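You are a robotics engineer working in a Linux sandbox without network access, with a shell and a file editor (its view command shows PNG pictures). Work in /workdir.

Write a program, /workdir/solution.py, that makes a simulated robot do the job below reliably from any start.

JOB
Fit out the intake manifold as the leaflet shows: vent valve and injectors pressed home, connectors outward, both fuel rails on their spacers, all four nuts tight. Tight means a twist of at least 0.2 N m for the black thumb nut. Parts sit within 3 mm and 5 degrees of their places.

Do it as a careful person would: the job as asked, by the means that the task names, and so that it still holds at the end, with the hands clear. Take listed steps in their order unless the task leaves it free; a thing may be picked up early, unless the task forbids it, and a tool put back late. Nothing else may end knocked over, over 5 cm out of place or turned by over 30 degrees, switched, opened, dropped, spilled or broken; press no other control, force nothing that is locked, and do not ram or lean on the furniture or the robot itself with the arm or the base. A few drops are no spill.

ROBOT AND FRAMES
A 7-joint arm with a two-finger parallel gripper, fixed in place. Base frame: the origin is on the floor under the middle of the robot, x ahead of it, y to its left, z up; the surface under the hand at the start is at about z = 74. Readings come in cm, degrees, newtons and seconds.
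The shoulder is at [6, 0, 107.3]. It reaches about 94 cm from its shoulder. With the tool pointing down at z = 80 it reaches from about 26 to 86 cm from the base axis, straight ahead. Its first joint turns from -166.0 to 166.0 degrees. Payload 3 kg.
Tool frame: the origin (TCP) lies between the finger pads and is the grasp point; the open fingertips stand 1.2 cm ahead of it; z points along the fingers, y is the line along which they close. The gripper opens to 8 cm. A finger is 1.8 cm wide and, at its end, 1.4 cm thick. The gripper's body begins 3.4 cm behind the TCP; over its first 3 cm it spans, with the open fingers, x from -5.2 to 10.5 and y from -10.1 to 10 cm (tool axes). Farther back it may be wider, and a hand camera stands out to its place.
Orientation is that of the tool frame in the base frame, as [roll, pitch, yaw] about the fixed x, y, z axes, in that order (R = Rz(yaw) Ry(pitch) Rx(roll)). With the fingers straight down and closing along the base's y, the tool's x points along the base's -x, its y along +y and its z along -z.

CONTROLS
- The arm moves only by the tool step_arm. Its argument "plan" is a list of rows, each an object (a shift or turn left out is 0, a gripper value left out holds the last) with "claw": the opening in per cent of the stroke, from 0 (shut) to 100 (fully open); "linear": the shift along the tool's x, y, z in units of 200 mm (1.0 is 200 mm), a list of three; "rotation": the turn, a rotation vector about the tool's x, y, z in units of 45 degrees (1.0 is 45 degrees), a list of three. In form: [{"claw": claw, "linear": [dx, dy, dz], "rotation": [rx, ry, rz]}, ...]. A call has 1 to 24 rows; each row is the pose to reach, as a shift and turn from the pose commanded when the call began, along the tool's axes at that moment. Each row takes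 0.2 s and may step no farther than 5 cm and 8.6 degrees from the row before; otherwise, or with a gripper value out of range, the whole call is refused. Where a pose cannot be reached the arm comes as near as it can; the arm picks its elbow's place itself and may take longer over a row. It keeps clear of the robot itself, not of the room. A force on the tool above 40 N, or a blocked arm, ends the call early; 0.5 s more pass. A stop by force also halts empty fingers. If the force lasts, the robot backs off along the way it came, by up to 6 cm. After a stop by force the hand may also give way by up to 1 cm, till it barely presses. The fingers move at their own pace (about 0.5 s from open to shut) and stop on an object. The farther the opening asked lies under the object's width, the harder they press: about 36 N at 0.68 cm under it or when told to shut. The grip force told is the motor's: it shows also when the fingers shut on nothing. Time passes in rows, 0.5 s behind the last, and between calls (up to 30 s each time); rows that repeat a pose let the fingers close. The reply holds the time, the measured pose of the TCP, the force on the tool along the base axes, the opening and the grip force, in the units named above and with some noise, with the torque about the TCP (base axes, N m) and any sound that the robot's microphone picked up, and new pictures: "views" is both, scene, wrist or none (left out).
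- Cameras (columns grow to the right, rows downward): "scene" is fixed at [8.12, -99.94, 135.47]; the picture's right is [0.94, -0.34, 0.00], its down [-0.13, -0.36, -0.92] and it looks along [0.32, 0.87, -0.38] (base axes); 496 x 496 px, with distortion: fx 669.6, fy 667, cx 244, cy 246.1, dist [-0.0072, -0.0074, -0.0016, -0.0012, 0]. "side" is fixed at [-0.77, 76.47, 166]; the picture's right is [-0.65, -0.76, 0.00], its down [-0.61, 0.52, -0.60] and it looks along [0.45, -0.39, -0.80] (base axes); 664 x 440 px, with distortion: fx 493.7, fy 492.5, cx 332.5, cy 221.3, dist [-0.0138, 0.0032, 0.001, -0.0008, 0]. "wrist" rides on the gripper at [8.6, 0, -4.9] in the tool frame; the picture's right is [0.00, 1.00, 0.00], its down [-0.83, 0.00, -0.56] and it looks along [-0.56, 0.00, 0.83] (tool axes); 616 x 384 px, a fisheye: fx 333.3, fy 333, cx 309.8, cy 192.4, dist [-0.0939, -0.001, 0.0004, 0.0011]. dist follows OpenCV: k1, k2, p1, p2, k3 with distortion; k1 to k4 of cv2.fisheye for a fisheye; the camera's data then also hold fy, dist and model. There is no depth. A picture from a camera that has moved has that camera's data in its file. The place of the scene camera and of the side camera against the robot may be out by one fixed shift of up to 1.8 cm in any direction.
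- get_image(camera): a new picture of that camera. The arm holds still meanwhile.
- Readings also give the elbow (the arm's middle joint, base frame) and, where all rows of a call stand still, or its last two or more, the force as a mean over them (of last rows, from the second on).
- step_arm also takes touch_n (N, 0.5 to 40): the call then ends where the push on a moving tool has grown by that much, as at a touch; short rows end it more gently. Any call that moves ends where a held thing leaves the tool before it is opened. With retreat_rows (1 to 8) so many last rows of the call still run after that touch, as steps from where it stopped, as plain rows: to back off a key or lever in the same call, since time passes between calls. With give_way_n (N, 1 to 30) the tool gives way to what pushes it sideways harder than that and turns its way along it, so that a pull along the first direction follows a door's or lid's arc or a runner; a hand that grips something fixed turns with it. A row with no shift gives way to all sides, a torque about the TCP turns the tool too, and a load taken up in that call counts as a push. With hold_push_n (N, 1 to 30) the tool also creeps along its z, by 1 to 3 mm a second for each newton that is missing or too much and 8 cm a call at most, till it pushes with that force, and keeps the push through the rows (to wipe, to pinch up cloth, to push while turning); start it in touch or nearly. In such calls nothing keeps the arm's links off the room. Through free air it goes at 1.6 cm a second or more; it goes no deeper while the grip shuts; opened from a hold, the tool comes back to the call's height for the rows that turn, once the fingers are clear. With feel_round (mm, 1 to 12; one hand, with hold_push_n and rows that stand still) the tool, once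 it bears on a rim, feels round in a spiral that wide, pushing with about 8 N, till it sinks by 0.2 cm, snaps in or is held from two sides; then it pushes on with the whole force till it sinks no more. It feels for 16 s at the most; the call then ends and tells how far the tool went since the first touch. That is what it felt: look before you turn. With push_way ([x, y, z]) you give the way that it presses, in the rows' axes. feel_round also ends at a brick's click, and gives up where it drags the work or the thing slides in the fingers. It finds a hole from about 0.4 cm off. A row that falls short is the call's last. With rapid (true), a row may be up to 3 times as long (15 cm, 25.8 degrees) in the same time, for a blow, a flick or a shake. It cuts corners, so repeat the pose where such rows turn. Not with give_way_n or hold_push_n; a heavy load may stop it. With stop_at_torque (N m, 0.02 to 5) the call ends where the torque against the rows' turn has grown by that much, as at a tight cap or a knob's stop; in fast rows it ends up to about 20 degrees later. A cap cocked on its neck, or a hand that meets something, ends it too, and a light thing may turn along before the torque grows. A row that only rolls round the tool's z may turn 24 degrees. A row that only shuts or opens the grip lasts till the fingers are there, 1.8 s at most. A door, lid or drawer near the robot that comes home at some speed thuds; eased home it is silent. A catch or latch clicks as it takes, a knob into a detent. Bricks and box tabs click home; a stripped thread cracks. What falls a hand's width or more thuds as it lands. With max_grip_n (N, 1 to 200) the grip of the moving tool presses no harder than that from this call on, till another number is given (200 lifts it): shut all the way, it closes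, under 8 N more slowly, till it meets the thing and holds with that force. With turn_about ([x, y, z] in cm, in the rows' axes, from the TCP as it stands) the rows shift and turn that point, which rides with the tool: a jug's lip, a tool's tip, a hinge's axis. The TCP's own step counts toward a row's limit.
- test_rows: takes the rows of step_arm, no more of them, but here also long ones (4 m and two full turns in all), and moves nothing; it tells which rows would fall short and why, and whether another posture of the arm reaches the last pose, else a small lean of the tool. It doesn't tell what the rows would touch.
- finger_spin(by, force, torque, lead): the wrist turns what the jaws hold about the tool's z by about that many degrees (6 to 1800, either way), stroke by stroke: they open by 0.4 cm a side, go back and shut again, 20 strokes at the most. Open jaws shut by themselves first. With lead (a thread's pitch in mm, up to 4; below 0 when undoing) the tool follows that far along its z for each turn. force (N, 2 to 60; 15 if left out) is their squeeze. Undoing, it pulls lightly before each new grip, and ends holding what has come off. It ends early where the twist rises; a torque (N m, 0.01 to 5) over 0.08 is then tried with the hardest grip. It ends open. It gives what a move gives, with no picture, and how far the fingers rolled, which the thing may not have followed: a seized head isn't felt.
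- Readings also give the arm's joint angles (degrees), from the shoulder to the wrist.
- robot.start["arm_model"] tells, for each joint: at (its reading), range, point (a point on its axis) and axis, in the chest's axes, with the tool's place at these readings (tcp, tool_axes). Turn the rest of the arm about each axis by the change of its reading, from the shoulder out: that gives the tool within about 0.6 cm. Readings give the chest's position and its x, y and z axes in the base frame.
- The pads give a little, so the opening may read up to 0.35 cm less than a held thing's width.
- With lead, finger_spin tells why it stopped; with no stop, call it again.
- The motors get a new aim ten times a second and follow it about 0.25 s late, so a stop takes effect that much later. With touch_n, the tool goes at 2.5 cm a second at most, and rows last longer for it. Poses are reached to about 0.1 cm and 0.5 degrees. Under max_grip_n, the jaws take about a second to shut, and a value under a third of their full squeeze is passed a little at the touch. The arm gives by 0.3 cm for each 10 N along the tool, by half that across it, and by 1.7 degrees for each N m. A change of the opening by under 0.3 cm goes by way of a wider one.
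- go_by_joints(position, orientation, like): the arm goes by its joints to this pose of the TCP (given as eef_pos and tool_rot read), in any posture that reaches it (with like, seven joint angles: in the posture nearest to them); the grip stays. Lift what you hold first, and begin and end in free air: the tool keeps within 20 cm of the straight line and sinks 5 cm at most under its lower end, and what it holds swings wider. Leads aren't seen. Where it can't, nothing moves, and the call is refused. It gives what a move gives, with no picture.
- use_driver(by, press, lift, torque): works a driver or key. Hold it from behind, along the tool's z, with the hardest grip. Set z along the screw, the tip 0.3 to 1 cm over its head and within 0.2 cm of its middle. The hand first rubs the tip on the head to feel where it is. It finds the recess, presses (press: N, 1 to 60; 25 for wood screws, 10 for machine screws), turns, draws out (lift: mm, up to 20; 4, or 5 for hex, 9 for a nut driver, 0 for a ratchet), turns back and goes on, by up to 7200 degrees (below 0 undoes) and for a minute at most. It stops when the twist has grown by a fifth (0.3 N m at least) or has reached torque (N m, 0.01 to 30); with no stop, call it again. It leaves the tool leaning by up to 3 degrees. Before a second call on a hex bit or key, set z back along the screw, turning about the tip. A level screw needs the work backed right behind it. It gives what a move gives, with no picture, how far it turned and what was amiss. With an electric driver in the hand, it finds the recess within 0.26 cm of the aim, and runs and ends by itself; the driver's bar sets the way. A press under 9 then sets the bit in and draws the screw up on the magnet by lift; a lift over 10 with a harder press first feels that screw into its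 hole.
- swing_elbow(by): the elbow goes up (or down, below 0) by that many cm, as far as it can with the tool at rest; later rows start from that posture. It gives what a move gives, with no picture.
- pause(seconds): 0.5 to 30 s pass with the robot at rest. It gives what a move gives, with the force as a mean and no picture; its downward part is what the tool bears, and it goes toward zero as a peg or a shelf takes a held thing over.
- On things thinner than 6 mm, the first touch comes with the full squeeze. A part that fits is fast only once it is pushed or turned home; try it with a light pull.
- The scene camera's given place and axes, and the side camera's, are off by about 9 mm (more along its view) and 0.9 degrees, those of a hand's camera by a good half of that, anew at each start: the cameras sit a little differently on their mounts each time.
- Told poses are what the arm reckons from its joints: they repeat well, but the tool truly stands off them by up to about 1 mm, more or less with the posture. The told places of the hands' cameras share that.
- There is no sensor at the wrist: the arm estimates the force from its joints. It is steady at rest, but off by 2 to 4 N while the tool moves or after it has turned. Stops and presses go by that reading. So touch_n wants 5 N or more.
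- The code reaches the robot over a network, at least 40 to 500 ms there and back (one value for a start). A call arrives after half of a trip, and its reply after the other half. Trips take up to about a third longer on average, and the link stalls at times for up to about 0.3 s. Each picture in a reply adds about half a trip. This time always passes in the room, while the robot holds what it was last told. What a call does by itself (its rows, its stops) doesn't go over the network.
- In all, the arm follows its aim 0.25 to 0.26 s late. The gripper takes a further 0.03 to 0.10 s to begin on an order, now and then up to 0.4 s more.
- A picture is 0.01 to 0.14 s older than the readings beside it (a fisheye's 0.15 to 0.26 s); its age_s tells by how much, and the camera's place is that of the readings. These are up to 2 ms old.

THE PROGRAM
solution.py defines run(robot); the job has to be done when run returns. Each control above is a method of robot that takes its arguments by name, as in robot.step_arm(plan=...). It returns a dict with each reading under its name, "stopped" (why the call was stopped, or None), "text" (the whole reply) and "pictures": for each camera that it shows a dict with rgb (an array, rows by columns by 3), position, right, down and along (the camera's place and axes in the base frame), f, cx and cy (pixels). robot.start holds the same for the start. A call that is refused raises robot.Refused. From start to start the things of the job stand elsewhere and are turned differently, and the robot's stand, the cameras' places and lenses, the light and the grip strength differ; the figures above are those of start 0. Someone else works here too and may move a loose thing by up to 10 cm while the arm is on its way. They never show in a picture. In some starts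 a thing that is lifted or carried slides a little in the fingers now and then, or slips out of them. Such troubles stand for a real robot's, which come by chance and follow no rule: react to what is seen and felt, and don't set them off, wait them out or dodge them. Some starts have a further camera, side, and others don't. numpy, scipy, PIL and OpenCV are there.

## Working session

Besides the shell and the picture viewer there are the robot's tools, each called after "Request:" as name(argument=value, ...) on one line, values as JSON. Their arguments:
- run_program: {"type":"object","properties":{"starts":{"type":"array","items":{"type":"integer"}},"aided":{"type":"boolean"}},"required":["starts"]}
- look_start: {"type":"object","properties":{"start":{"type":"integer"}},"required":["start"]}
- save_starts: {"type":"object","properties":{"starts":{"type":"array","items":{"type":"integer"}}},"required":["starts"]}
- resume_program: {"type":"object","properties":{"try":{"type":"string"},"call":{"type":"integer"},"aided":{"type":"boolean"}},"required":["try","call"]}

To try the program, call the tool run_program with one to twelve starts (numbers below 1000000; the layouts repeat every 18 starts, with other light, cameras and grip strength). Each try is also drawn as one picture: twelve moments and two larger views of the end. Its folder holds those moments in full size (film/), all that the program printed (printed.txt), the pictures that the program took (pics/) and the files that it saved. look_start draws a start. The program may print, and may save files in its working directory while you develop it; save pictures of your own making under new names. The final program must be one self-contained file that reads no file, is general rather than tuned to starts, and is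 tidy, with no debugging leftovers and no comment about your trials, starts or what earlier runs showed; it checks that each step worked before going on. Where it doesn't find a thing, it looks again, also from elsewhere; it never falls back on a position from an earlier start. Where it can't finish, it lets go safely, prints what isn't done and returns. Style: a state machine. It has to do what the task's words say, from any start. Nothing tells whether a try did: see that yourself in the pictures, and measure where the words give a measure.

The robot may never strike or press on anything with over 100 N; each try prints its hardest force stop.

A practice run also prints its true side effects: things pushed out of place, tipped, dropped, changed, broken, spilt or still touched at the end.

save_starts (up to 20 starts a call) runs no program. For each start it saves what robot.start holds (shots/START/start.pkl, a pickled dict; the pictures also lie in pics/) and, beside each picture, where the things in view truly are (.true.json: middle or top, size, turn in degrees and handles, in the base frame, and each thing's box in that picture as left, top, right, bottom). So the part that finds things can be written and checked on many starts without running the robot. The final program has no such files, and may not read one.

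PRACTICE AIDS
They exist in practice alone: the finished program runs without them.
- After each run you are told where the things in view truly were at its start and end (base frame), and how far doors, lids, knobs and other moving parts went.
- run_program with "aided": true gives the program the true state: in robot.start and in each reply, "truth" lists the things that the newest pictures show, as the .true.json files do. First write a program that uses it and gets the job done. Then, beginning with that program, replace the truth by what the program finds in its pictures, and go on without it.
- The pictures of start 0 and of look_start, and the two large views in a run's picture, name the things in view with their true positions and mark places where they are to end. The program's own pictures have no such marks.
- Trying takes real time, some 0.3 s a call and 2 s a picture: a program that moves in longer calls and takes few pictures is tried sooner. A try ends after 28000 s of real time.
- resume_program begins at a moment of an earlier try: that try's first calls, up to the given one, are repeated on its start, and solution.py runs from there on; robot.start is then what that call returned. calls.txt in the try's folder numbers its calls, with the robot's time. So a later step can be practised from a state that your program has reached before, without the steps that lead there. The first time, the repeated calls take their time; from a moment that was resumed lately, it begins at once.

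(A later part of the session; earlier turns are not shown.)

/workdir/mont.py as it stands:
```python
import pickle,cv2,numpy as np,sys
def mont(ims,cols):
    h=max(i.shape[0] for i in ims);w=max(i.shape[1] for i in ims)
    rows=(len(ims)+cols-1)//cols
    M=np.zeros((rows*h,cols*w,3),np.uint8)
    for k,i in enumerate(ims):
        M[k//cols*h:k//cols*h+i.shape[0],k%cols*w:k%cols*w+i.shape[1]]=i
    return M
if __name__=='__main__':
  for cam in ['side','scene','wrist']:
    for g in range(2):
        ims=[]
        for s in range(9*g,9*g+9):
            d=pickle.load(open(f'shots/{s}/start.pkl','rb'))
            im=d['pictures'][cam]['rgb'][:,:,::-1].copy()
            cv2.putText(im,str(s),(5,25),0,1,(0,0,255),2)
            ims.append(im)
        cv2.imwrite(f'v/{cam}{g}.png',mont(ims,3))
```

```bash
cd /workdir && cat src/e_vision.py src/f_survey.py
```

```text
# ----------------------------------------------------------------------------- vision

FREE = (0.6, 0.6, 0.6, 20, 20, 20)       # how far a pose may be off: cm along, degrees about x, y, z
RESTING = (0.6, 0.6, 0.03, 0.5, 0.5, 20)


class Sight:
    """Fits shapes to pictures, by the colours within their outlines and the edges along them."""

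    def __init__(self, world, view):
        self.world = world
        grey = np.median(self.spread(view, range(-17, 18, 2), (-3.9, -1.2, 1.2, 3.9), LEDGE[2]), 0)
        mat = np.median(self.spread(view, range(-25, 26), (-17, -15.5, 17, 19), 0), 0)
        self.gain = (90 * grey[1] / mat[1] / grey).astype(np.float32)

    def spread(self, view, xs, ys, z):
        points = self.world.frame([(x, y, z) for x in xs for y in ys])
        return view.sample(view.project(points[self.world.shows(view, points)]))

    def materials(self, view, points):
        return evidence(view.sample(view.project(points), smooth=True) * self.gain)

    def nearest(self, views, point, count):
        """The pictures that show this point best."""
        showing = [view for view in views if self.world.shows(view, point + 0.7 * circle(4)).sum() > 1]
        return sorted(showing or views, key=lambda view: norm(view.pose.p - point))[:count]

    def edges(self, shape, pose, view, reach, skipped):
        """Outline points in sight, each with its normal in the picture, the way to its edge, and a weight."""
        eye = pose.local(view.pose.p)
        points, along = shape.outline(eye)
        keep = self.world.shows(view, pose(points), skipped)
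        points, along = points[keep], along[keep]
        aside = 0.02 * unit(np.cross(along, points - eye))
        (near, before), (far, behind) = (shape.cast(eye, unit(points + side * aside - eye)) for side in (-1, 1))
        creases = norm(eye - shape.middle) < 13 and shape is not MANIFOLD  # from close by, shading shows them too
        keep = ((before != behind) | creases) & (abs(np.minimum(near, far) - norm(points - eye)) < 0.3)
        points, aside, before, behind = pose(points[keep]), aside[keep] @ pose.R.T, before[keep], behind[keep]
        if not len(points):
            return points, np.zeros((0, 2)), np.zeros(0), np.zeros(0)
        pixels = view.project(points)
        normals = unit(view.project(points + 0.01 * along[keep] @ pose.R.T) - pixels) @ [[0, 1], [-1, 0]]
        normals *= np.sign(np.sum(normals * (view.project(points + aside) - pixels), 1))[:, None]
        span = np.maximum(2.0, reach * view.focal[0] / norm(points - view.pose.p))
        offsets = np.arange(-int(2 * span.max()) - 5, int(2 * span.max()) + 6) / 2
        lines = pixels[:, None] + offsets[:, None] * normals[:, None]
        beside = (normals @ [[0, 1], [-1, 0]])[:, None]
        rgb = cv2.GaussianBlur((view.sample(lines + 0.6 * beside) + view.sample(lines - 0.6 * beside)) / 2 * self.gain, (5, 1), 1)
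        looks, row = evidence(rgb), np.arange(len(points))
        lean = looks[row, :, before] - looks[row, :, behind]
        step = np.clip(lean[:, 1:-9] - lean[:, 9:-1], 0.4 * creases * (reach < 0.35), 0.6) / 0.6
        slope = norm(rgb[:, 5:-3] - rgb[:, 3:-5])
        left, mid, right, offsets = slope[:, :-2], slope[:, 1:-1], slope[:, 2:], offsets[5:-5]
        merit = step * mid / (mid + 4) * ((mid >= left) & (mid > right))
        k = np.argmax(merit * np.maximum(0, 1 - 0.6 * (offsets / span[:, None]) ** 2), 1)
        left, mid, right = left[row, k], mid[row, k], right[row, k]
        fine = np.clip((left - right) / (left - 2 * mid + right - 1e-6), -1, 1) / 4
        return points, normals, offsets[k] + fine, merit[row, k]

    def equations(self, shape, pose, view, reach, skipped):
        """How each edge's miss (pixels) shrinks with a shift of its point; the misses; the weights."""
        points, normals, miss, weight = self.edges(shape, pose, view, reach, skipped)
        moved = view.project(points[:, None] + 0.01 * np.eye(3)) - view.project(points)[:, None]
        return points, np.sum(moved * normals[:, None], 2) / 0.01, miss, weight

    @staticmethod
    def solve(J, miss, weight, gone, give):
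        """A step that explains the misses, heedless of stray edges, with gone so far and give in all."""
        step, stiff = np.zeros(J.shape[1]), 3 / np.square(give)
        wide = max(1.0, np.sqrt(np.sum(weight * miss ** 2) / (weight.sum() + 1e-9)))
        for scale in np.geomspace(1.5 * wide, 0.6 * wide ** 0.7, 6):
            w = weight / (1 + ((miss - J @ step) / scale) ** 2)
            step = np.linalg.solve(J.T @ (J * w[:, None]) + np.diag(stiff), J.T @ (w * miss) - stiff * gone)
        return step

    def fit(self, shape, pose, views, give, skipped=(), axes=np.eye(3), reaches=(0.5, 0.3, 0.15, 0.1)):
        """The pose nearby at which the shape's outline lies on the pictures' edges."""
        gone = np.zeros(6)
        for reach in reaches:
            found = [self.equations(shape, pose, view, reach, skipped) for view in views]
            points, pull, miss, weight = (np.concatenate(column) for column in zip(*found))
            middle = pose(shape.middle)
            J = np.c_[pull @ axes, np.radians(np.cross(points - middle, pull)) @ axes]
            step = self.solve(J, miss, weight, gone, give)
            gone += step
            pose = pose.turned(turn(axes @ step[3:], norm(step[3:])), middle).shifted(axes @ step[:3])
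        return pose

    def calibrate(self, views, mount):
        """Fits the manifold's frame and the camera's mount together. Returns the mount."""
        world, gone = self.world, np.zeros(12)
        give = (2, 2, 2, 0.01, 0.01, 5, 1, 1, 1, 1, 1, 1)
        for reach in (0.5, 0.3, 0.2, 0.1, 0.1):
            rows = []
            for view in views:
                points, pull, miss, weight = self.equations(MANIFOLD, world.frame, view, reach, [world.manifold])
                rows.append((np.c_[pull, np.radians(np.cross(points - world.frame.p, pull)), -pull @ view.pose.R,
                                   -np.radians(np.cross(points - view.pose.p, pull)) @ view.pose.R], miss, weight))
            step = self.solve(*(np.concatenate(column) for column in zip(*rows)), gone, give)
            gone += step
            world.manifold.pose = world.casting.pose = Pose(world.frame.p + step[:3], turn(UP, step[5]) @ world.frame.R)
            mount = mount @ Pose(step[6:9], turn(step[9:], norm(step[9:])))
            for view in views:
                view.remount(mount)
        return mount

    def match(self, shape, pose, views, skipped=()):
        """How well the pictures bear out a pose, from 0 to 1."""
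        total, shown = 0.0, 0.12
        for view in views:
            eye = pose.local(view.pose.p)
            skin = shape.skin[np.sum(unit(eye - shape.skin[:, :3]) * shape.skin[:, 3:6], 1) > 0.3, :3]
            seen = self.world.shows(view, pose(skin), skipped)
            if seen.sum() > 3:
                material = shape.cast(eye, unit(skin[seen] - eye))[1]
                inside = self.materials(view, pose(skin[seen]))[np.arange(seen.sum()), material].mean()
                _, _, miss, weight = self.edges(shape, pose, view, 0.15, skipped)
                slack = max(1.4, 0.08 * view.focal[0] / norm(eye - shape.middle))
                along = np.sum(np.minimum(1, 2 * weight) / (1 + (miss / slack) ** 4)) / (len(miss) + 1)
                total, shown = total + seen.mean() * np.sqrt(inside * along), shown + seen.mean()
        return total / shown

    def choose(self, shape, groups, views, give, count, skipped=(), axes=np.eye(3)):
        """Fits the likeliest pose of so many of the groups. Returns the best one's score and pose."""
        poses = sum(groups, [])
        glance = Glance(shape, np.mean([pose(shape.middle) for pose in poses], 0), views, self.gain)
        scores = iter(glance.scores(poses, 0))
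        leads = best_of([max([(next(scores), pose) for pose in group], key=first) for group in groups], 3 * count)
        leads = best_of([glance.nudge(pose, give, axes) for _, pose in leads], count)
        poses = [self.fit(shape, pose, views, give, skipped, axes) for _, pose in leads]
        return max(((self.match(shape, o, views, skipped) - 0.06 * (shape.round and o.axis[2] < 0.9), o) for o in poses), key=first)


class Glance:
    """Rough matches, by colour alone, for many poses about one place."""

    def __init__(self, shape, place, views, gain):
        self.shape, self.patches = shape, []
        for view in views:
            pixels = view.project(place + sphere(30) * min(shape.height / 2 + 2.5, 0.9 * norm(place - view.pose.p)))
            low, high = np.maximum(0, [pixels.min(0), pixels.max(0)]).astype(int)
            scale = view.focal[0] / norm(place - view.pose.p)
            stride, slack = int(scale / 14) + 1, 0.3 * scale
            looks = evidence(view.smooth[low[1]:high[1]:stride, low[0]:high[0]:stride] * gain)
            if looks.size:
                wide = cv2.dilate(looks, np.ones((2 * int(slack / stride) + 1,) * 2))
                self.patches.append((view, low, stride, (cv2.GaussianBlur(wide, (0, 0), 0.5 * slack / stride), (looks + wide) / 2, looks)))

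    def scores(self, poses, sharpness):
        p, R = stack(poses)
        skin, ways, telling = self.shape.aspects
        points = p[:, None] + skin[:, :3] @ np.swapaxes(R, 1, 2)
        total, weight = np.zeros(len(p)), 0.1
        for view, low, stride, levels in self.patches:
            pixels, looks = view.project(points), levels[sharpness]
            x, y = np.moveaxis(np.clip(np.round((pixels - low) / stride).astype(int), 0, np.array(looks.shape[1::-1]) - 1), -1, 0)
            eyes = np.einsum("ni,nij->nj", view.pose.p - p, R) - self.shape.middle
            facing = telling[(eyes @ ways.T).argmax(1)] * view.holds(pixels)
            total, weight = total + np.sum(facing * looks[y, x, skin[:, 6].astype(int)], 1), weight + facing.sum(1)
        return total / weight

    def nudge(self, pose, give, axes):
        """Improves a pose's score by trying others about it. Returns both."""
        for sharpness, share in enumerate((0.7, 0.45, 0.25)):
            steps = np.random.default_rng(sharpness).normal(size=(50, 6)) * give * share
            turns = Rotation.from_rotvec(steps[:, 3:] @ axes.T, degrees=True).as_matrix()
            middle = pose(self.shape.middle)
            poses = [pose] + [pose.turned(R, middle).shifted(axes @ step[:3]) for R, step in zip(turns, steps)]
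            score, pose = max(zip(self.scores(poses, sharpness), poses), key=first)
        return score, pose


# ----------------------------------------------------------------------------- survey

BENCH_HEIGHT = 74.0  # only roughly; it is measured together with the manifold
WANTED = {INJECTOR: 8, VALVE: 1, SPACER: 4, NUT: 4}


def bores(view, centre, half, cell):
    """Places about centre, at its height, that look like a dark bore in a bright rim, and how much; best first."""
    steps = np.arange(-half, half, cell)
    points = centre + steps[:, None] * EX + steps[:, None, None] * EY
    rgb = view.sample(view.project(points))
    grey = cv2.GaussianBlur(rgb.min(2), (0, 0), 0.12 / cell)
    hole = cv2.GaussianBlur(rgb.max(2), (0, 0), 0.2 / cell)
    rim = np.sort([np.roll(grey, np.round(way[:2] * 0.95 / cell).astype(int), (0, 1)) for way in circle(12)], 0)[2]
    likeness = (rim - hole) / (rim + hole + 30) * (norm(points - centre) < half - 1)
    peaks = (likeness == maximum_filter(likeness, int(1.8 / cell))) & (likeness > 0.1)
    order = np.argsort(-likeness[peaks])
    return points[peaks][order], likeness[peaks][order]


def find_manifold(view):
    """The manifold's frame, roughly, from the pattern of its ports, and how many of them show."""
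    eye, height = view.pose.p, BENCH_HEIGHT + PORTS[0, 2]
    spots = (bores(view, view.at_height(view.centre, height), 60, 0.2)[0][:45] - eye) @ [1, 1j, 0]
    model, count, best = PORTS @ [1, 1j, 0], 0, None
    for (a, b), (i, j) in itertools.product(itertools.permutations(spots, 2), ((0, 6), (1, 7), (2, 4), (3, 5), (0, 3))):
        factor = (b - a) / (model[j] - model[i])
        if abs(abs(factor) - 1) < 0.15:
            gaps = abs((a + factor * (model - model[i]))[:, None] - spots)
            score = np.sum(np.maximum(0, 1 - gaps.min(1) ** 2))
            if score > count:
                count, best = score, gaps
    if count < 4.6:
        return None, 0
    seen = best.min(1) < 1
    factor, shift = np.polyfit(model[seen], spots[best.argmin(1)[seen]], 1)
    origin = eye + np.array([shift.real, shift.imag, height - eye[2]]) / abs(factor) - PORTS[0, 2] * UP
    frames = [Pose(origin, turn(UP, np.degrees(np.angle(factor)) + half)) for half in (0, 180)]
    vents = [bores(view, frame(VENT), 2, 0.1)[1].max(initial=0) for frame in frames]
    return frames[np.argmax(vents)], count * (max(vents) > 0.2)


def align(frame, views):
    """A first joint estimate of the manifold's frame and the camera's mount, from the bores."""
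    places, x = np.r_[PORTS, [VENT]], np.zeros(10)

    def settle(x):
        mount = Pose(x[4:7], turn(x[7:], norm(x[7:])))
        for view in views:
            view.remount(mount)
        return Pose(frame.p + x[:3], turn(UP, x[3]) @ frame.R), mount

    def misses(x):
        points = settle(x)[0](places)
        return np.concatenate([view.project(points[k]) - pixel for view, k, pixel in sightings] + [x / 3])

    for half in (3.5, 2.0):
        sightings = []
        for view, (k, point) in itertools.product(views, enumerate(settle(x)[0](places))):
            if view.holds(view.project(point)) and angle(view.pose.p - point, UP) < 50:
                sightings += [(view, k, view.project(spot)) for spot in bores(view, point, half, 0.08)[0][:1]]
        x = least_squares(misses, x, loss="soft_l1", f_scale=0.5, max_nfev=25).x
    return settle(x)


class Chart:
    """The bench from above, at some height over it, as the evidence of all pictures for each material."""

    CELL, HALF = 0.5, 75

    def __init__(self, sight, views, height):
        steps = np.arange(-self.HALF, self.HALF + 0.1, self.CELL)
        self.frame = sight.world.frame
        points = self.frame(height * UP + steps[:, None] * EX + steps[:, None, None] * EY).reshape(-1, 3)
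        total, weight = np.zeros((len(points), OTHER + 1), np.float32), np.zeros(len(points), np.float32)
        for view in views:
            seen = sight.world.shows(view, points)
            share = (40 / norm(view.pose.p - points[seen])) ** 8
            total[seen] += share[:, None] * sight.materials(view, points[seen])
            weight[seen] += share
        self.looks = (total / (weight[:, None] + 1e-9)).reshape(len(steps), len(steps), -1)
        self.known = (weight > 0).reshape(len(steps), len(steps)).astype(np.float32)
        mat = cv2.morphologyEx(np.uint8(self.looks[..., MAT] > 0.6), cv2.MORPH_OPEN, np.ones((3, 3)))
        hull = cv2.convexHull(max(cv2.findContours(mat, cv2.RETR_EXTERNAL, cv2.CHAIN_APPROX_SIMPLE)[0], key=cv2.contourArea))
        self.known *= cv2.fillConvexPoly(0 * mat, hull, 1)
        self.outline = self.frame(np.c_[hull[:, 0] * self.CELL - self.HALF, np.zeros(len(hull))])[:, :2].astype(np.float32)

    def blank(self, points):
        """Takes the area about these points out of later searches."""
        cells = np.int32((self.frame.local(points)[:, :2] + self.HALF) / self.CELL)
        cv2.fillConvexPoly(self.known, cv2.convexHull(cells), 0)

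    def rectangles(self, material, size):
        """Poses of the likeliest patches of this material and size."""
        middle, found = (self.HALF / self.CELL,) * 2, []
        layers = np.dstack([self.looks[..., material] * self.known, self.known])
        inner = 2 * np.int32(np.array(size) / self.CELL / 2) + 1
        for yaw in range(0, 180, 3):
            turned = cv2.warpAffine(layers, cv2.getRotationMatrix2D(middle, yaw, 1), layers.shape[:2])
            inside, whole = (cv2.boxFilter(turned, -1, tuple(k.tolist()), normalize=False) for k in (inner, inner + 6))
            rim, area = whole - inside, np.prod(inner + 6) - np.prod(inner)
            score = np.minimum(inside[..., 0] / (0.7 * inside[..., 1] + 0.3 * np.prod(inner)), 0.95) \
                * ((rim[..., 1] - rim[..., 0]) / (0.7 * rim[..., 1] + 0.3 * area)) ** 2
            for row, column in np.argwhere((score == cv2.dilate(score, np.ones((15, 15)))) & (score > 0.03 + 0.5 * score.max()))[:20]:
                place = turn(UP, yaw) @ [column * self.CELL - self.HALF, row * self.CELL - self.HALF, 0]
                found.append((score[row, column], self.frame @ Pose(place, turn(UP, yaw))))
        kept = []
        for _, pose in best_of(found):
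            if all(norm(pose.p - other.p) > 0.4 * max(size) for other in kept):
                kept.append(pose)
        return kept[:4]


class Surveyor:
    """Finds the things on the bench in pictures and enters them in the world."""

    def __init__(self, sight):
        self.sight, self.world = sight, sight.world

    def take_stock(self, views):
        """Finds anew all that is not fitted."""
        world = self.world
        world.things = [t for t in world.things if t.seat is not None or t in (world.manifold, world.casting)]
        chart = Chart(self.sight, views, 1.6)
        world.mat = chart.outline
        sheet = Pose([0, -14, 0], turn(EX, -LEAFLET_LEAN))
        self.find_large(LEAFLET, 1, chart.rectangles(PAPER, (42, 28)), views, sheet)
        chart.blank(world.frame(CASTING.points))
        for leaflet in world.loose(LEAFLET):
            chart.blank(leaflet.pose(LEAFLET.points * [1.3, 1, 2]))
        for shape, count in ((RAIL, 2 - len(world.fitted(RAIL))), (RACK, 1), (BOARD, 1), (BLOCK, 1)):
            self.find_large(shape, count, chart.rectangles(RED if shape is RAIL else PAPER, 2 * shape.blocks[0, 3:5]), views)
        for board in world.loose(BOARD):
            away = (board.pose.R.T @ world.frame.R)[1, 1] > 0
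            world.things.append(Thing(PEGS, board.pose @ Pose(R=turn(UP, 0 if away else 180))))
        for shape in WANTED:
            self.find_small(shape, views)

    def find_large(self, shape, count, places, views, offset=Pose()):
        found = []
        for place in places:
            if all(norm(level(t.middle - place.p)) > 6 for t in self.world.things):
                near = self.sight.nearest(views, place(2.5 * UP), 5)
                poses = [self.sight.fit(shape, place @ Pose(R=turn(UP, yaw)) @ offset, near, (2, 2, 0.01, 0.01, 0.01, 5),
                                        reaches=(2.0, 1.0, 0.5, 0.2)) for yaw in (0, 180)]
                found.append(max(((self.sight.match(shape, o, near), o) for o in poses), key=first))
        for score, pose in best_of(found, count):
            if score > 0.5:
                self.world.things.append(Thing(shape, pose, score))

    def find_small(self, shape, views):
        """Adds as many parts of this shape as the world lacks."""
        world = self.world
        lacking = WANTED[shape] - sum(t.shape is shape for t in world.things)
        if lacking <= 0:
            return
        leads = [(*self.trace(shape, view, pixel, views), view, pixel) for view in views for pixel in self.blobs(shape, view)]
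        found, tried = [], []
        for support, point, view, pixel in best_of(leads):
            if sum(t.score > 0.62 for t in found) >= lacking + 1 or len(tried) > 3 * lacking + 12 or support < 0.15:
                break
            if sum(norm(point - other) < 1.5 for other in tried) < 2 and not world.explains(view, pixel, found):
                tried.append(point)
                near = self.sight.nearest(views, point + 0.5 * UP, 4)
                score, pose = self.identify(shape, point, near)
                if score > 0.45 and clearance([pose], [(*shape.core, 0.01, 0.01, 0.01)], world.bulky + found)[0] > 0.3:
                    found.append(Thing(shape, pose, score, near))
        world.things += sorted(found, key=lambda t: -t.score)[:lacking]

    def blobs(self, shape, view):
        """Middles of patches of the shape's telling colour that are of about its size and not accounted for."""
        mask = np.uint8(evidence(view.smooth * self.sight.gain)[..., shape.key] > 0.45)
        depth = cv2.GaussianBlur(cv2.distanceTransform(cv2.morphologyEx(mask, cv2.MORPH_CLOSE, np.ones((5, 5))),
                                                       cv2.DIST_L2, 5), (0, 0), 1.5)
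        pixels = np.argwhere((depth == cv2.dilate(depth, np.ones((11, 11)))) & (depth > 2))[:, ::-1]
        spots = view.at_height(pixels, self.world.bench + 1)
        radii = depth[pixels[:, 1], pixels[:, 0]] * norm(spots - view.pose.p) / view.focal[0] / shape.radius
        keep = view.holds(pixels) & (radii > (0.55 if shape is NUT else 0.3)) & (radii < 1.7) & self.world.beside_fingers(view, spots)
        bright = [t for t in self.world.things if t.shape.key not in (WOOD, OTHER)]
        return [pixel for pixel, spot in zip(pixels[keep], spots[keep])
                if self.world.margin(spot) > -2 and not self.world.explains(view, pixel, bright)]

    def trace(self, shape, view, pixel, views):
        """How well, at best, the other pictures agree on a point along this pixel's ray, and that point."""
        heights = np.arange(0.8, 11, 0.3)
        points = view.at_height(pixel, self.world.bench + heights)
        total, count = np.zeros(len(points)), np.zeros(len(points))
        for other in views:
            if norm(other.pose.p - view.pose.p) > 4:
                seen = self.world.shows(other, points) * np.minimum(1, 45 / norm(points - other.pose.p)) ** 3
                total, count = total + seen * self.sight.materials(other, points)[:, shape.key], count + seen
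        support = ((total + 0.3) / (count + 1) - 0.02 * heights) * self.world.shows(view, points)
        return support.max(), points[support.argmax()]

    def centre(self, shape, point, views):
        """The middle of the space about point that has the shape's telling colour in all pictures."""
        points = point + np.mgrid[-6:7, -6:7, -6:10].reshape(3, -1).T * 0.35
        points = points[points[:, 2] > self.world.bench]
        agree, count = 1.0, 0
        for view in views:
            seen = self.world.shows(view, points)
            agree, count = agree * np.where(seen, 0.03 + self.sight.materials(view, points)[:, shape.key], 0.4), count + seen
        for width in (2.5, 1.5):
            point = np.average(points, 0, 1e-12 + agree * (count > 0) * np.exp(-(norm(points - point) / width) ** 2 / 2))
        return point

    def identify(self, shape, point, views):
        """The best pose, with its score, of a part whose telling colour shows at about this point."""
        sight, point, eye, found = self.sight, self.centre(shape, point, views), views[0].pose.p, []
        floors = {round(self.world.floor(point + UP + aside), 2) for aside in circle(5)}
        for floor, rest in itertools.product(floors, shape.rests):
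            height = floor + (rest @ shape.mark)[2] - (shape.points @ rest[2]).min()
            mark = point + (eye - point) * (height - point[2]) / (eye[2] - point[2])
            sectors = [[0]] if shape.round and abs(rest[2, 2]) > 0.9 else np.arange(0, 360, 12).reshape(5, -1)
            groups = [[Pose(mark - R @ shape.mark, R) for R in (turn(UP, yaw) @ rest for yaw in yaws)] for yaws in sectors]
            found.append(sight.choose(shape, groups, views, RESTING, 1))
        best = max(found, key=first)
        if best[0] < 0.6 and len(views) > 1:
            rolls = [turn(UP, roll) for roll in range(0, 360, 360 if shape.round else 30)]
            groups = [[Pose(point - R @ shape.mark, R) for R in swing(UP, way) @ rolls] for way in sphere(70)]
            score, pose = sight.choose(shape, groups, views, FREE, 3)
            best = max(best, (score - 0.04, pose), key=first)
        return best
```

```bash
cd /workdir && cat ex/dev.py ex/devrun.py ls.py fv.py t2.py; ls ex runs; nproc; free -g
```

```text
import pickle, time as _time, sys as _sys
LOG=open('log.txt','w',buffering=1)
class Rec:
    def __init__(s,robot):
        s.r=robot; s.start=robot.start; s.Refused=robot.Refused; s.f=open('log.pkl','wb'); s.n=0; s.tag=''; s.t0=_time.time(); s.last=robot.start; s.truth=robot.start.get('truth')
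        pickle.dump(dict(robot.start,tag='start',n=0),s.f)
    def __getattr__(s,name):
        fn=getattr(s.r,name)
        def call(**a):
            t=_time.time(); o=fn(**a); s.n+=1
            if o.get('truth'): s.truth=o['truth']
            if 'eef_pos' in o: s.last=o
            d=dict(o,tag=s.tag,n=s.n,call=name,args=a)
            for k in ('eef_pos','tool_rot','finger_gap','joint angles'): d.setdefault(k,s.last[k])
            pickle.dump(d,s.f); s.f.flush()
            x={k:v for k,v in a.items() if k not in('plan','views','position','orientation','like')}
            if 'eef_pos' in o:
                print('  #%d %s%s%s %s t=%.0f/%.0f(%.1f) p=%s F=%s gap=%.2f/%.0f %s'%(s.n,'' if name=='step_arm' else name,len(a.get('plan',[])) or '','P' if o.get('pictures') else '',x or '',o['time_s'],_time.time()-s.t0,_time.time()-t,o['eef_pos'],o['wrist_force'],o['finger_gap'],o['grip_force'],(o['stopped'] or '')[:70]),
                 {k:v for k,v in o.items() if k not in KN and not k.startswith('stopped')} or '',file=LOG)
            else: print('  #%d %s %s'%(s.n,name,o['text'][:200] if name!='get_image' else ''),file=LOG)
            return o
        return call
KN=['stopped', 'text', 'time_s', 'eef_pos', 'tool_rot', 'wrist_force', 'torque', 'finger_gap', 'grip_force', 'joint angles', 'elbow', "joints allow a turn about the tool's z of", 'chest position', 'chest axes', 'truth', 'pictures', 'tag','mean force']
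def jpath(arm,goal):
    q,st=arm.chain.inverse([goal])
    if not np.isfinite(st[0]): print('unreachable',goal.p,q,file=LOG); return None
    p,R,_,_=arm.chain.forward(np.linspace(arm.joints,q[0],30)[1:-1])
    z=np.linspace(arm.aim.p[2],goal.p[2],30)[1:-1]; p[:,2]=np.maximum(p[:,2],z)
    arm.want=q[0]
    return [Pose(a,b) for a,b in zip(p,R)]+[goal]
def go(arm,goal,**kw):
    path=jpath(arm,goal)
    if path:
        arm.glide(path,**kw); print('    q',arm.joints,arm.want.round(0),np.round(goal.apart(arm.pose),2),file=LOG)
    return path
def tru(robot,name,near):
    l=[t for t in robot.truth or [] if name in t['name']]
    if l:
        t=min(l,key=lambda t:norm(np.array(t['centre'])-near)); print('    truth',t['name'],t['centre'],t['yaw'],t['tilt'],t['foot_top_z'],file=LOG); return np.array(t['centre'])

import os,traceback
np.set_printoptions(precision=2,suppress=True,linewidth=170)
DEV={}
def note(*a,job=None,shape=None,pose=None,tool=None):
    r=DEV.get('robot'); a=list(a)
    if job: DEV['job']=job; r.tag=a[1]; a.append('t=%.0f'%r.last['time_s']); dump(job,a[1])
    w=DEV['job'].world
    if tool is not None:
        R=w.frame.R.T@tool.R; a+=[w.frame.local(tool.p).round(1),'h%d p%d r%d'%(heading(np.cross(R[:,1],UP)),np.degrees(np.arcsin(R[2,0])),np.degrees(np.arcsin(R[2,1])))]
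    if shape is not None:
        c=pose(shape.middle); a+=['at',w.frame.local(c).round(1),'t%.0f'%angle(pose.axis,UP)]
        l=[t for t in r.truth or [] if shape.name in t['name'] and norm(t['centre']-c)<3]
        if l:
            t=min(l,key=lambda t:norm(t['centre']-c)); a+=['TRUE',(t['centre']-c)@DEV['job'].arm.pose.R,'t%s y%s/%.0f'%(t['tilt'],t['yaw'],heading(pose.R[:,0]))]
        DEV.setdefault('fits',open('fits.pkl','ab')); pickle.dump((r.n,a[0],shape.name,pose.p,pose.R),DEV['fits']); DEV['fits'].flush()
    print(*a,file=LOG)
SHAPES={s.name:s for s in (INJECTOR,VALVE,SPACER,NUT,RAIL,RACK,BOARD,BLOCK,LEAFLET,PEGS)}
def dump(job,state):
    if not job.world or job.world.mat is None: return
    w=job.world; seats=sum(job.steps,[]); P=lambda o:(o.p,o.R)
    d=dict(n=DEV['robot'].n,state=state,time=DEV['robot'].last['time_s'],pos=DEV['robot'].last['eef_pos'],frame=P(w.frame),mat=w.mat,mount=P(job.arm.mount),gain=job.hand.sight.gain,done=[s.done for s in seats],
           things=[(t.shape.name,P(t.pose),seats.index(t.seat) if t.seat else None) for t in w.things[2:]])
    with open('states.pkl','ab') as f: pickle.dump(d,f)
def restore(job,d):
    w=job.world=World(Pose(*d['frame'])); w.mat=d['mat']; seats=sum(job.steps,[])
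    for s,x in zip(seats,d['done']): s.done=x
    for n,p,k in d['things']:
        w.things.append(Thing(SHAPES[n],Pose(*p))); w.things[-1].seat=None if k is None else seats[k]
    si=Sight.__new__(Sight); si.world=w; si.gain=d['gain']; job.arm.mount=Pose(*d['mount']); job.arm.view=None
    job.hand=Hand(job.arm,si); job.planner=job.hand.planner
def states(folder):
    out=[]
    try:
        f=open(folder+'/states.pkl','rb')
        while True: out.append(pickle.load(f))
    except Exception: return out
def run(robot):
    import glob
    robot=DEV['robot']=Rec(robot); job=Job(robot)
    if robot.start['time_s']>1:
        s=os.getcwd().split('_start')[-1].split('_')[0]
        c=[d for f in glob.glob(f'/workdir/runs/*_start{s}')+glob.glob(f'/workdir/runs/*_start{s}_*') for d in states(f) if d['state']=='CHOOSE']
        d=min(c,key=lambda d:norm(np.array(d['pos'])-robot.start['eef_pos'])+abs(d['time']-robot.start['time_s'])/100)
        print('resume',d['n'],d['time'],robot.start['time_s'],file=LOG); restore(job,d); job.locate=lambda:State.CHOOSE; robot.n=d['n']
    if 'STOP' in globals():
        ch=job.choose; job.choose=lambda:State.LEAVE if STOP(job) else ch()
    try: job.run()
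    except Exception: print(traceback.format_exc(),file=LOG); print(traceback.format_exc()[-600:])
import sys,re
# ls.py run [from:to call] [v]: compact log ; default only anomalies
run=sys.argv[1]; a,b=map(int,sys.argv[2].split(':')) if len(sys.argv)>2 else (0,9999); mode=sys.argv[3] if len(sys.argv)>3 else 's'
n=0; out=''
def sq(l): return re.sub(r'\[ ','[',re.sub(r' +\]',']',re.sub(r' +',' ',l)))
for l in open(f'runs/{run}/log.txt'):
    l=l.rstrip(); m=re.match(r'  #(\d+)',l)
    if m: n=int(m[1])
    if not a<=n<=b: continue
    if m:
        if mode=='v': out+='\n '+sq(re.sub(r" t=\S+|'|,|\{'stops so far[^}]*\}|, 'stops so far[^}]*|stopped in ",'',l)).replace('the force on the tool changed by as much as was','TOUCH')[:170]
        continue
    l=sq(l)
    if mode in 'vn': out+='\n'+l; continue
    w=l.split()
    if not w: continue
    if w[0]=='==':
        if w[1]=='PICK': out+='\n%d %s'%(n,w[-2][:3])
        elif w[1] not in('CHOOSE','RIGHT','FIT','CHECK','RECOVER'): out+=' '+w[1]
    elif w[0]=='confirm': out+=' %s%s%s'%(w[2],'/1' if w[1]=='1' else '',re.search(r'at (\[.*?\] t\d+)',l)[1])
    elif w[0]=='grasp': out+=' %s %s%s'%(w[1],w[-2],w[-1] if w[-1]!='r0' else '')
    elif w[0]=='hold': out+=' H%s/%.0f'%(w[1][1:],float(re.search(r'slant (\S+)',l)[1]))
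    elif w[0]=='placing': out+=' >%s'%w[1]
    elif w[0]=='line': pass
    elif w[0]=='felt': out+=' felt'
    elif w[0]=='home': out+=' '+l.replace('home True ','')
    elif w[0]=='check': out+=' '+l.split(' at ')[0].replace('check 0','C')+(' '+w[-1] if 'TRUE' in l else '')
    else: out+=' | '+l
print(out.replace('-0.','-.').replace(' 0.',' .').replace('[0.','[.'))
from dv import *
# fv.py run filter(kind:name) [from:to] size cols : overlays of logged fits
SH={s.name:s for s in (INJECTOR,VALVE,SPACER,NUT,RAIL,RACK,BOARD,BLOCK,LEAFLET,PEGS)}
def pk(f):
    f=open(f,'rb'); L=[]
    while True:
        try: L.append(pickle.load(f))
        except Exception: return L
def state(run,n):
    d=[x for x in pk(f'runs/{run}/states.pkl') if x['n']<=n][-1]
    w=World(Pose(*d['frame'])); w.mat=d['mat']; steps=leaflet_steps(); seats=sum(steps,[])
    for s,x in zip(seats,d['done']): s.done=x
    for nm,p,k in d['things']:
        w.things.append(Thing(SH[nm],Pose(*p))); w.things[-1].seat=None if k is None else seats[k]
    si=Sight.__new__(Sight); si.world=w; si.gain=d['gain']
    return w,si,Pose(*d['mount']),steps
if __name__=='__main__':
    run=sys.argv[1]; kind,name=sys.argv[2].split(':'); a,b=map(int,sys.argv[3].split(':')); V=views(run); ims=[]
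    for n,k,nm,p,R in pk(f'runs/{run}/fits.pkl'):
        if k.startswith(kind) and name in nm and a<=n<=b:
            w,si,m,_=state(run,n); pose=Pose(p,R); sk=[t for t in w.things if t.shape.name==nm]
            for v in [v for v in V if v.n<=n][-(2 if k.startswith('check') else 1):]:
                v.remount(m); ims.append(label(overlay(si,SH[nm],pose,v,sk,int(sys.argv[4])),'%d %s'%(n,k)))
    save(mont(ims,int(sys.argv[5])))
from dv import *
import time
SH={s.name:s for s in (INJECTOR,VALVE,SPACER,NUT,RAIL,RACK,BOARD,BLOCK,LEAFLET,PEGS)}
class R0: pass
def world(s):
    p,R,mat,T=pickle.load(open(f'tmp/w{s}.pkl','rb')); w=World(Pose(p,R)); w.mat=mat
    w.things+=[Thing(SH[n],Pose(p,R)) for n,p,R in T]
    r=R0(); r.start=pickle.load(open(f'shots/{s}/start.pkl','rb')); arm=Arm(r)
    return w,arm,Planner(w,arm)
def desc(w,o):
    R=w.frame.R.T@o.R
    return 'h%d p%d r%d'%(heading(np.cross(R[:,1],UP)),np.degrees(np.arcsin(R[2,0])),np.degrees(np.arcsin(R[2,1])))
if __name__=='__main__':
 for s in (map(int,sys.argv[1:]) if sys.argv[1:] else SUR):
  w,arm,pl=world(s); print('start',s); T=time.time()
  for seats in leaflet_steps():
    sh=seats[0].shape
    for t in sorted(w.loose(sh),key=lambda t:clearance([Pose(t.middle)],[(0,0,4,.1,.1,4)],[w.casting],30.)[0]):
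        t0=time.time(); g=pl.grasp(t,seats); dt=time.time()-t0
        o='  %s %s r%d t%d %.1fs'%(sh.name,w.frame.local(t.middle).round(0)[:2],norm(level(t.middle-arm.chain.shoulder)),angle(t.pose.axis,UP),dt)
        seat=seats[0]
        if g:
            o+=' c%.1f %s z%.1f w%.1f/%.1f %s'%(g.cost,desc(w,g.pose),g.pose.p[2]-w.bench,g.width,g.opening,g.direct)
            if g.direct:
                h=top_first(sh,g.pose.inverse()@t.pose); c,d=pl.righting(t,h,seats); h2=h if d is None else pivoted(h,d); d2=pl.righting(t,h2,seats)[1]; p=pl.placing(t,h2 if d2 is None else pivoted(h,d2),seats); seat=p.seat
                o+=' | slant %d->%s c%.1f %s %s'%(slant(h),str(d)+'>'+str(d2),c,seat.pose.p[:2].round(),desc(w,p.pose))
                if d is not None:
                    arm.gap=g.width
                    try: P=pl.stroke(t,h,d); o+=' stroke '+desc(w,P[0])
                    except Setback as e: o+=' NOSTROKE'
        else: o+=' NONE'
        if len(sys.argv)==2 or not g or g.cost>5 or 'NO' in o or dt>4: print(o)
        seats=[x for x in seats if x is not seat]; t.seat=seat; t.pose=w.frame@seat.pose
  print('  total %.0f s'%(time.time()-T))
ex:
base.py
dev.py
devrun.py
e1.py
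e2.py
e3.py
e4.py
e5.py
e6.py
e7.py
find.py

runs:
002_start0
003_start0
005_start0
005_start2
006_start1
006_start10
006_start11
006_start12
006_start14
006_start3
006_start4
006_start5
006_start6
006_start7
006_start8
006_start9
007_start0
007_start18
008_start1
008_start18
008_start36
008_start5
009_start18
009_start36
009_start5
010_start0
010_start18
010_start36
010_start54
011_start0
011_start18
011_start36
012_start3
012_start5
013_start12
013_start3
013_start5
013_start8
014_start12
2
               total        used        free      shared  buff/cache   available
Mem:               3           0           3           0           0           3
Swap:              0           0           0
```

View /workdir/start0/pics/000_side.png

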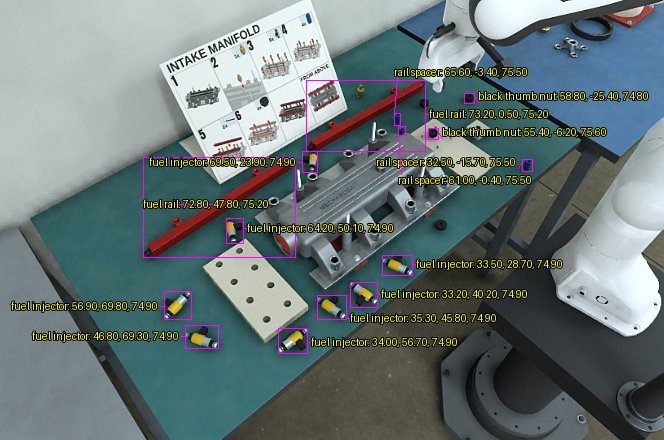

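```bash
cd /workdir && python3 ls.py 013_start12 | cut -c1-330; python3 ls.py 013_start8 | cut -c1-330; cat dv.py | head -50
```

```text
 LOCATE SURVEY
13 val .84[28.3 -19.6 2.1] t0 c0.2 p0 >c0.0 H.86/1 felt [-.05 -. -.02] snap C.84 [-.03 -.01 .08] [-.9 .4 .]
35 inj .78[-13. -12.2 2.8] t24 c10.3 p-9 MOVE_ASIDE
46 inj .74[-22.5 -15.1 .9] t91 c9.5 p9 MOVE_ASIDE
57 inj .71[-14.9 17.4 1.1] t65 c2.7 p-9r-5 | SETBACK the way to the injector is blocked
64 inj .50[-13.9 17.1 1.3] t65 c3.6 p19r11 H.81/17 >c0.2 H.81/18 [-.06 .11 -.15] snap C.65 [.04 .03 -.04] [-.3 -.4 -10.6] y123.0/-56
89 inj .70[-27.1 14.7 .9] t89 c1.5 p0 H.75/-75 H.76/-20 >c0.3 H.77/-19 [.02 -.02 -.16] snap C.69 [-.03 .02 .01] [.2 -.1 -.9] y134.0/-46
119 inj .74[-16.9 -19.1 .9] t90 c3.0 p9r-1 H.74/71 H.79/26 H.79/-28 >c0.7 H.83/-28 [-.02 -.03 .01] snap C.68 [-.04 .03 -.01] [.2 -.2 1.4] y136.0/-44
153 inj .65[-34.3 -17.5 .9] t90 c1.5 p0 H.73/-60 H.76/-18 >c0.5 H.80/-18 [-.01 -. -.1] snap C.61 [.09 .01 -.14] [-. -. -1.1] y-47.0/134
183 inj .67[-38.1 1.9 .9] t90 c1.5 p0 H.83/24 >c0.5 H.83/24 felt [-.14 .14 -.16] snap C.65 [-.04 -.08 -.07] [-.4 .2 -1.5] y-47.0/133
204 inj .71[-41.8 12.4 .9] t90 c2.4 p0 H.75/-21 H.84/18 >c0.9 H.82/18 felt [.12 -.27 .01] snap C.64 [.08 .04 -.14] [.2 . -5.1] y-51.0/130
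231 inj .67[-44.6 -2.5 1.] t89 c2.4 p9 H.75/-19 >c2.3 H.77/-18 felt [.06 -.16 .06] snap C.65 [.1 -.02 -.11] [.1 -.5 -2.2] y-48.0/133
255 inj .77[-49.8 -12.1 1.5] t57 c1.4 p19 H.72/-10 >c0.2 H.76/-10 felt [-.22 -.19 .24] snap C.69 [.05 -.01 -.06] [-.3 -1. 12.3] y147.0/-33
279 spa .76[27.5 3.2 2.2] t1 c0.2 p0r-1 >c0.0 H.86/1 [.01 . .12] C.80 [.02 -.07 -.14] [-2.3 -1. -.1] y-161.0/-45
293 spa .81[31.5 -5. 2.2] t0 c0.0 p0 >c0.0 H.86/0 [. .03 .03] C.83 [-.04 -.19 -.04] [-2.6 -.7 -.1] y64.0/-45
307 spa .83[31.6 6.2 2.2] t1 c0.2 p0 >c0.2 H.88/0 [.03 -.02 .13] C.83 [-.02 .07 -.15] [1.1 .8 -.1] y129.0/135
321 spa .87[43.2 -7.1 1.5] t0 c0.2 p0 >c0.3 H.88/-1 [-.04 -.01 .11] C.79 [.04 .07 -.16] [.8 .3 .] y178.0/135
335 rai .73/1[-22.2 22.3 1.2] t0 c0.9 p0 >c0.1 H.71/-0 felt [.4 -.54 .09] C.74 [-.02 -.06 -.43] [-3.1 .2 -.] y135.0/-45
351 rai .70/1[34.2 19. 1.2] t0 c0.5 p0 >c0.9 H.70/1 H.73/0 felt [.06 -.21 .09] C.72 [.02 .04 -.51] [.1 . .1] y-45.0/135
368 nut .83[11.6 -17.2 .8] t1 c1.1 p-19 >c0.3 H.82/20 felt [-.17 . .51] TIGHTEN C.72 [-.04 -.02 -.09] [-. .4 -.1]
388 nut .69[3.6 -17.8 .5] t8 c5.2 p49 | SETBACK the fingers missed the nut
397 nut .65[3.5 -17.7 .8] t0 c2.2 p-19 | SETBACK the fingers missed the nut
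407 nut .40[3.5 -17.8 .8] t1 .78/1[3.7 -17.9 .8] t1 c4.5 p-19 | SETBACK the fingers missed the nut LEAVE
 LOCATE SURVEY
13 val .84[30.8 12.8 2.1] t0 c0.4 p-9 >c0.1 H.89/12 felt [-.05 .06 -.07] snap C.90 [-.02 .03 -.03] [-.6 .4 .]
35 inj .73[-14. 14.7 .7] t90 c11.2 p19 MOVE_ASIDE
48 inj .76[-12.2 -14.9 .9] t90 c9.8 p-19 MOVE_ASIDE
60 inj .67[-24.7 12.1 .7] t90 c9.7 p0 MOVE_ASIDE
72 inj .73[-33.6 -17.1 .9] t90 c2.8 p9 H.87/15 >c0.2 H.86/15 [-.13 .07 -.19] snap C.71 [-.09 -.14 -.17] [-1.8 .8 .4] y137.0/-45
98 inj .69[-35.6 14. 1.] t90 c1.8 p-9 H.82/20 >c0.3 H.85/19 [-.02 .04 -.14] snap C.71 [-.01 . -.19] [-.5 .2 2.5] y138.0/-43
123 inj .78[-40.5 1.5 .9] t90 c1.8 p19 H.86/13 >c0.4 H.84/13 felt [.1 -.08 -.19] snap C.64 [.03 -.04 -.17] [-. -.2 1.5] y-43.0/136
147 inj .63[-42. -6.9 .9] t89 c1.7 p0 H.79/-20 >c0.4 H.80/-19 [-.02 .09 -.01] snap C.70 [.02 .01 -.15] [-.2 .1 -2.8] y132.0/-48
173 inj .69[-47.2 7.8 .9] t89 c1.6 p0 H.79/-19 >c0.8 H.82/-20 [.04 -.07 .03] snap C.67 [.03 -.02 -.19] [.3 -.2 -1.5] y-47.0/134
196 inj .73[-50.2 -12.1 .9] t90 c1.5 p0 H.86/21 >c0.4 H.83/21 [-.05 .06 -.16] snap C.67 [.03 -.06 -.14] [. -.1 3.8] y-42.0/139
219 inj .74[-50.2 18.9 .5] t89 c2.6 p9 H.83/18 H.81/-14 >c0.6 H.81/-15 [-.09 .18 -.38] snap C.69 [. -.06 -.15] [-.1 . -.5] y-45.0/134
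251 inj .69[-52.9 -.6 .9] t90 c2.9 p-9 H.79/-16 H.85/11 H.85/1 MOVE_ASIDE
279 inj .69[-45.9 4. 3.3] t1 c0.6 p19 >c0.4 H.80/-19 H.82/-18 felt [-.17 .05 -.29] snap C.67 [-.07 -.07 -.17] [-1.2 .5 -.4] y135.0/-45
299 spa .80[-.7 13.8 1.5] t0 c1.9 p29 >c0.7 H.89/-30 [.05 -.05 .09] C.81 [-.02 -.15 -.11] [-2.7 1.2 -.2] y-6.0/-45
313 spa | SETBACK no clear way
315 spa | SETBACK no clear way
317 spa | SETBACK no clear way
319 spa | SETBACK no clear way LEAVE
"""dev helpers: load logs as Views using the src modules"""
import sys,glob,pickle,types,os,cv2,numpy as np
from mont import mont
np.set_printoptions(precision=2,suppress=True,linewidth=170)
S=types.ModuleType('S'); sys.modules['S']=S; S.LOG=sys.stdout; S.note=lambda *a,**k:print(*a)
for f in sorted(glob.glob('/workdir/src/*.py')): exec(compile(open(f).read(),f,'exec'),S.__dict__)
globals().update({k:v for k,v in S.__dict__.items() if not k.startswith('__')})
def load(r):
    f=open(glob.glob(f'/workdir/runs/{r}')[0]+'/log.pkl','rb'); L=[]
    while True:
        try: L.append(pickle.load(f))
        except Exception: return L
def toolpose(o): return Pose(o['eef_pos'],Rotation.from_euler('xyz',o['tool_rot'],degrees=True).as_matrix())
def views(r,mount=None):
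    out=[]
    for o in (load(r) if isinstance(r,str) else r):
        if 'wrist' in o.get('pictures',{}):
            v=View(o['pictures']['wrist'],toolpose(o),o['finger_gap'],mount or Pose()); v.tag=o['tag']; v.o=o; v.n=o.get('n'); out.append(v)
    return out
def bgr(a,gam=1): return np.ascontiguousarray((255*(np.clip(a,0,255)/255.)**gam).astype(np.uint8)[...,::-1])
def save(im,n='a'): cv2.imwrite(f'/workdir/v/{n}.png',im)
def plane(v,c,w,h,res,ex,ey,grid=0,gam=0.7):
    u=(np.arange(int(w/res)+1)*res-w/2); t=(np.arange(int(h/res)+1)*res-h/2)
    im=bgr(v.sample(v.project(np.array(c)+u[None,:,None]*np.array(ex)+t[:,None,None]*np.array(ey))),gam)
    if grid:
        for a in np.arange(-int(w/2/grid),int(w/2/grid)+1)*grid:
            for b in np.arange(-int(h/2/grid),int(h/2/grid)+1)*grid:
                cv2.circle(im,(int(round((a+w/2)/res)),int(round((b+h/2)/res))),2 if a==0 or b==0 else 1,(255,0,255),-1)
    return im
def label(im,t): cv2.putText(im,str(t),(3,14),0,.5,(0,0,255),1); return im
SUR={int(d.split('start')[1]):os.path.basename(d) for d in glob.glob('/workdir/runs/00[56]_start*')}
SUR=dict(sorted(SUR.items()))
def P6(x): return Pose(x[:3],Rotation.from_rotvec(x[3:6],degrees=True).as_matrix())
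def survey(s):
    x=pickle.load(open('/workdir/cals.pkl','rb'))[s]
    return views(SUR[s],P6(x)),Pose(x[6:9],turn(UP,x[9]))
def overlay(si,shape,pose,v,skipped=(),size=300,half=None,gam=.75,im=None):
    pts,n,miss,w=si.edges(shape,pose,v,0.15,skipped); u=v.project(pts); c=v.project(pose(shape.middle))
    half=half or max(20,1.15*abs(v.project(pose(shape.points))-c).max()); k=size/2/half
    A=np.array([[k,0,size/2-k*c[0]],[0,k,size/2-k*c[1]]])
    im=cv2.warpAffine(bgr(v.rgb*si.gain,gam),A,(size,size),flags=cv2.INTER_CUBIC)
    for p,m,ww in zip(u@A[:,:2].T+A[:,2],miss,w): cv2.circle(im,(int(p[0]*16),int(p[1]*16)),12,(255,0,255) if ww>.3 and abs(m)<1.5 else (0,0,255),-1,cv2.LINE_AA,4)
    return im
def scene(s):
    x=pickle.load(open('/workdir/cals2.pkl','rb'))[s]
    V=[v for v in views(SUR[s],P6(x)) if v.tag!='shut']; w=World(Pose(x[6:9],turn(UP,x[9])))
    return V,w,Sight(w,[v for v in V if v.tag=='scan2'][0]),P6(x)
```

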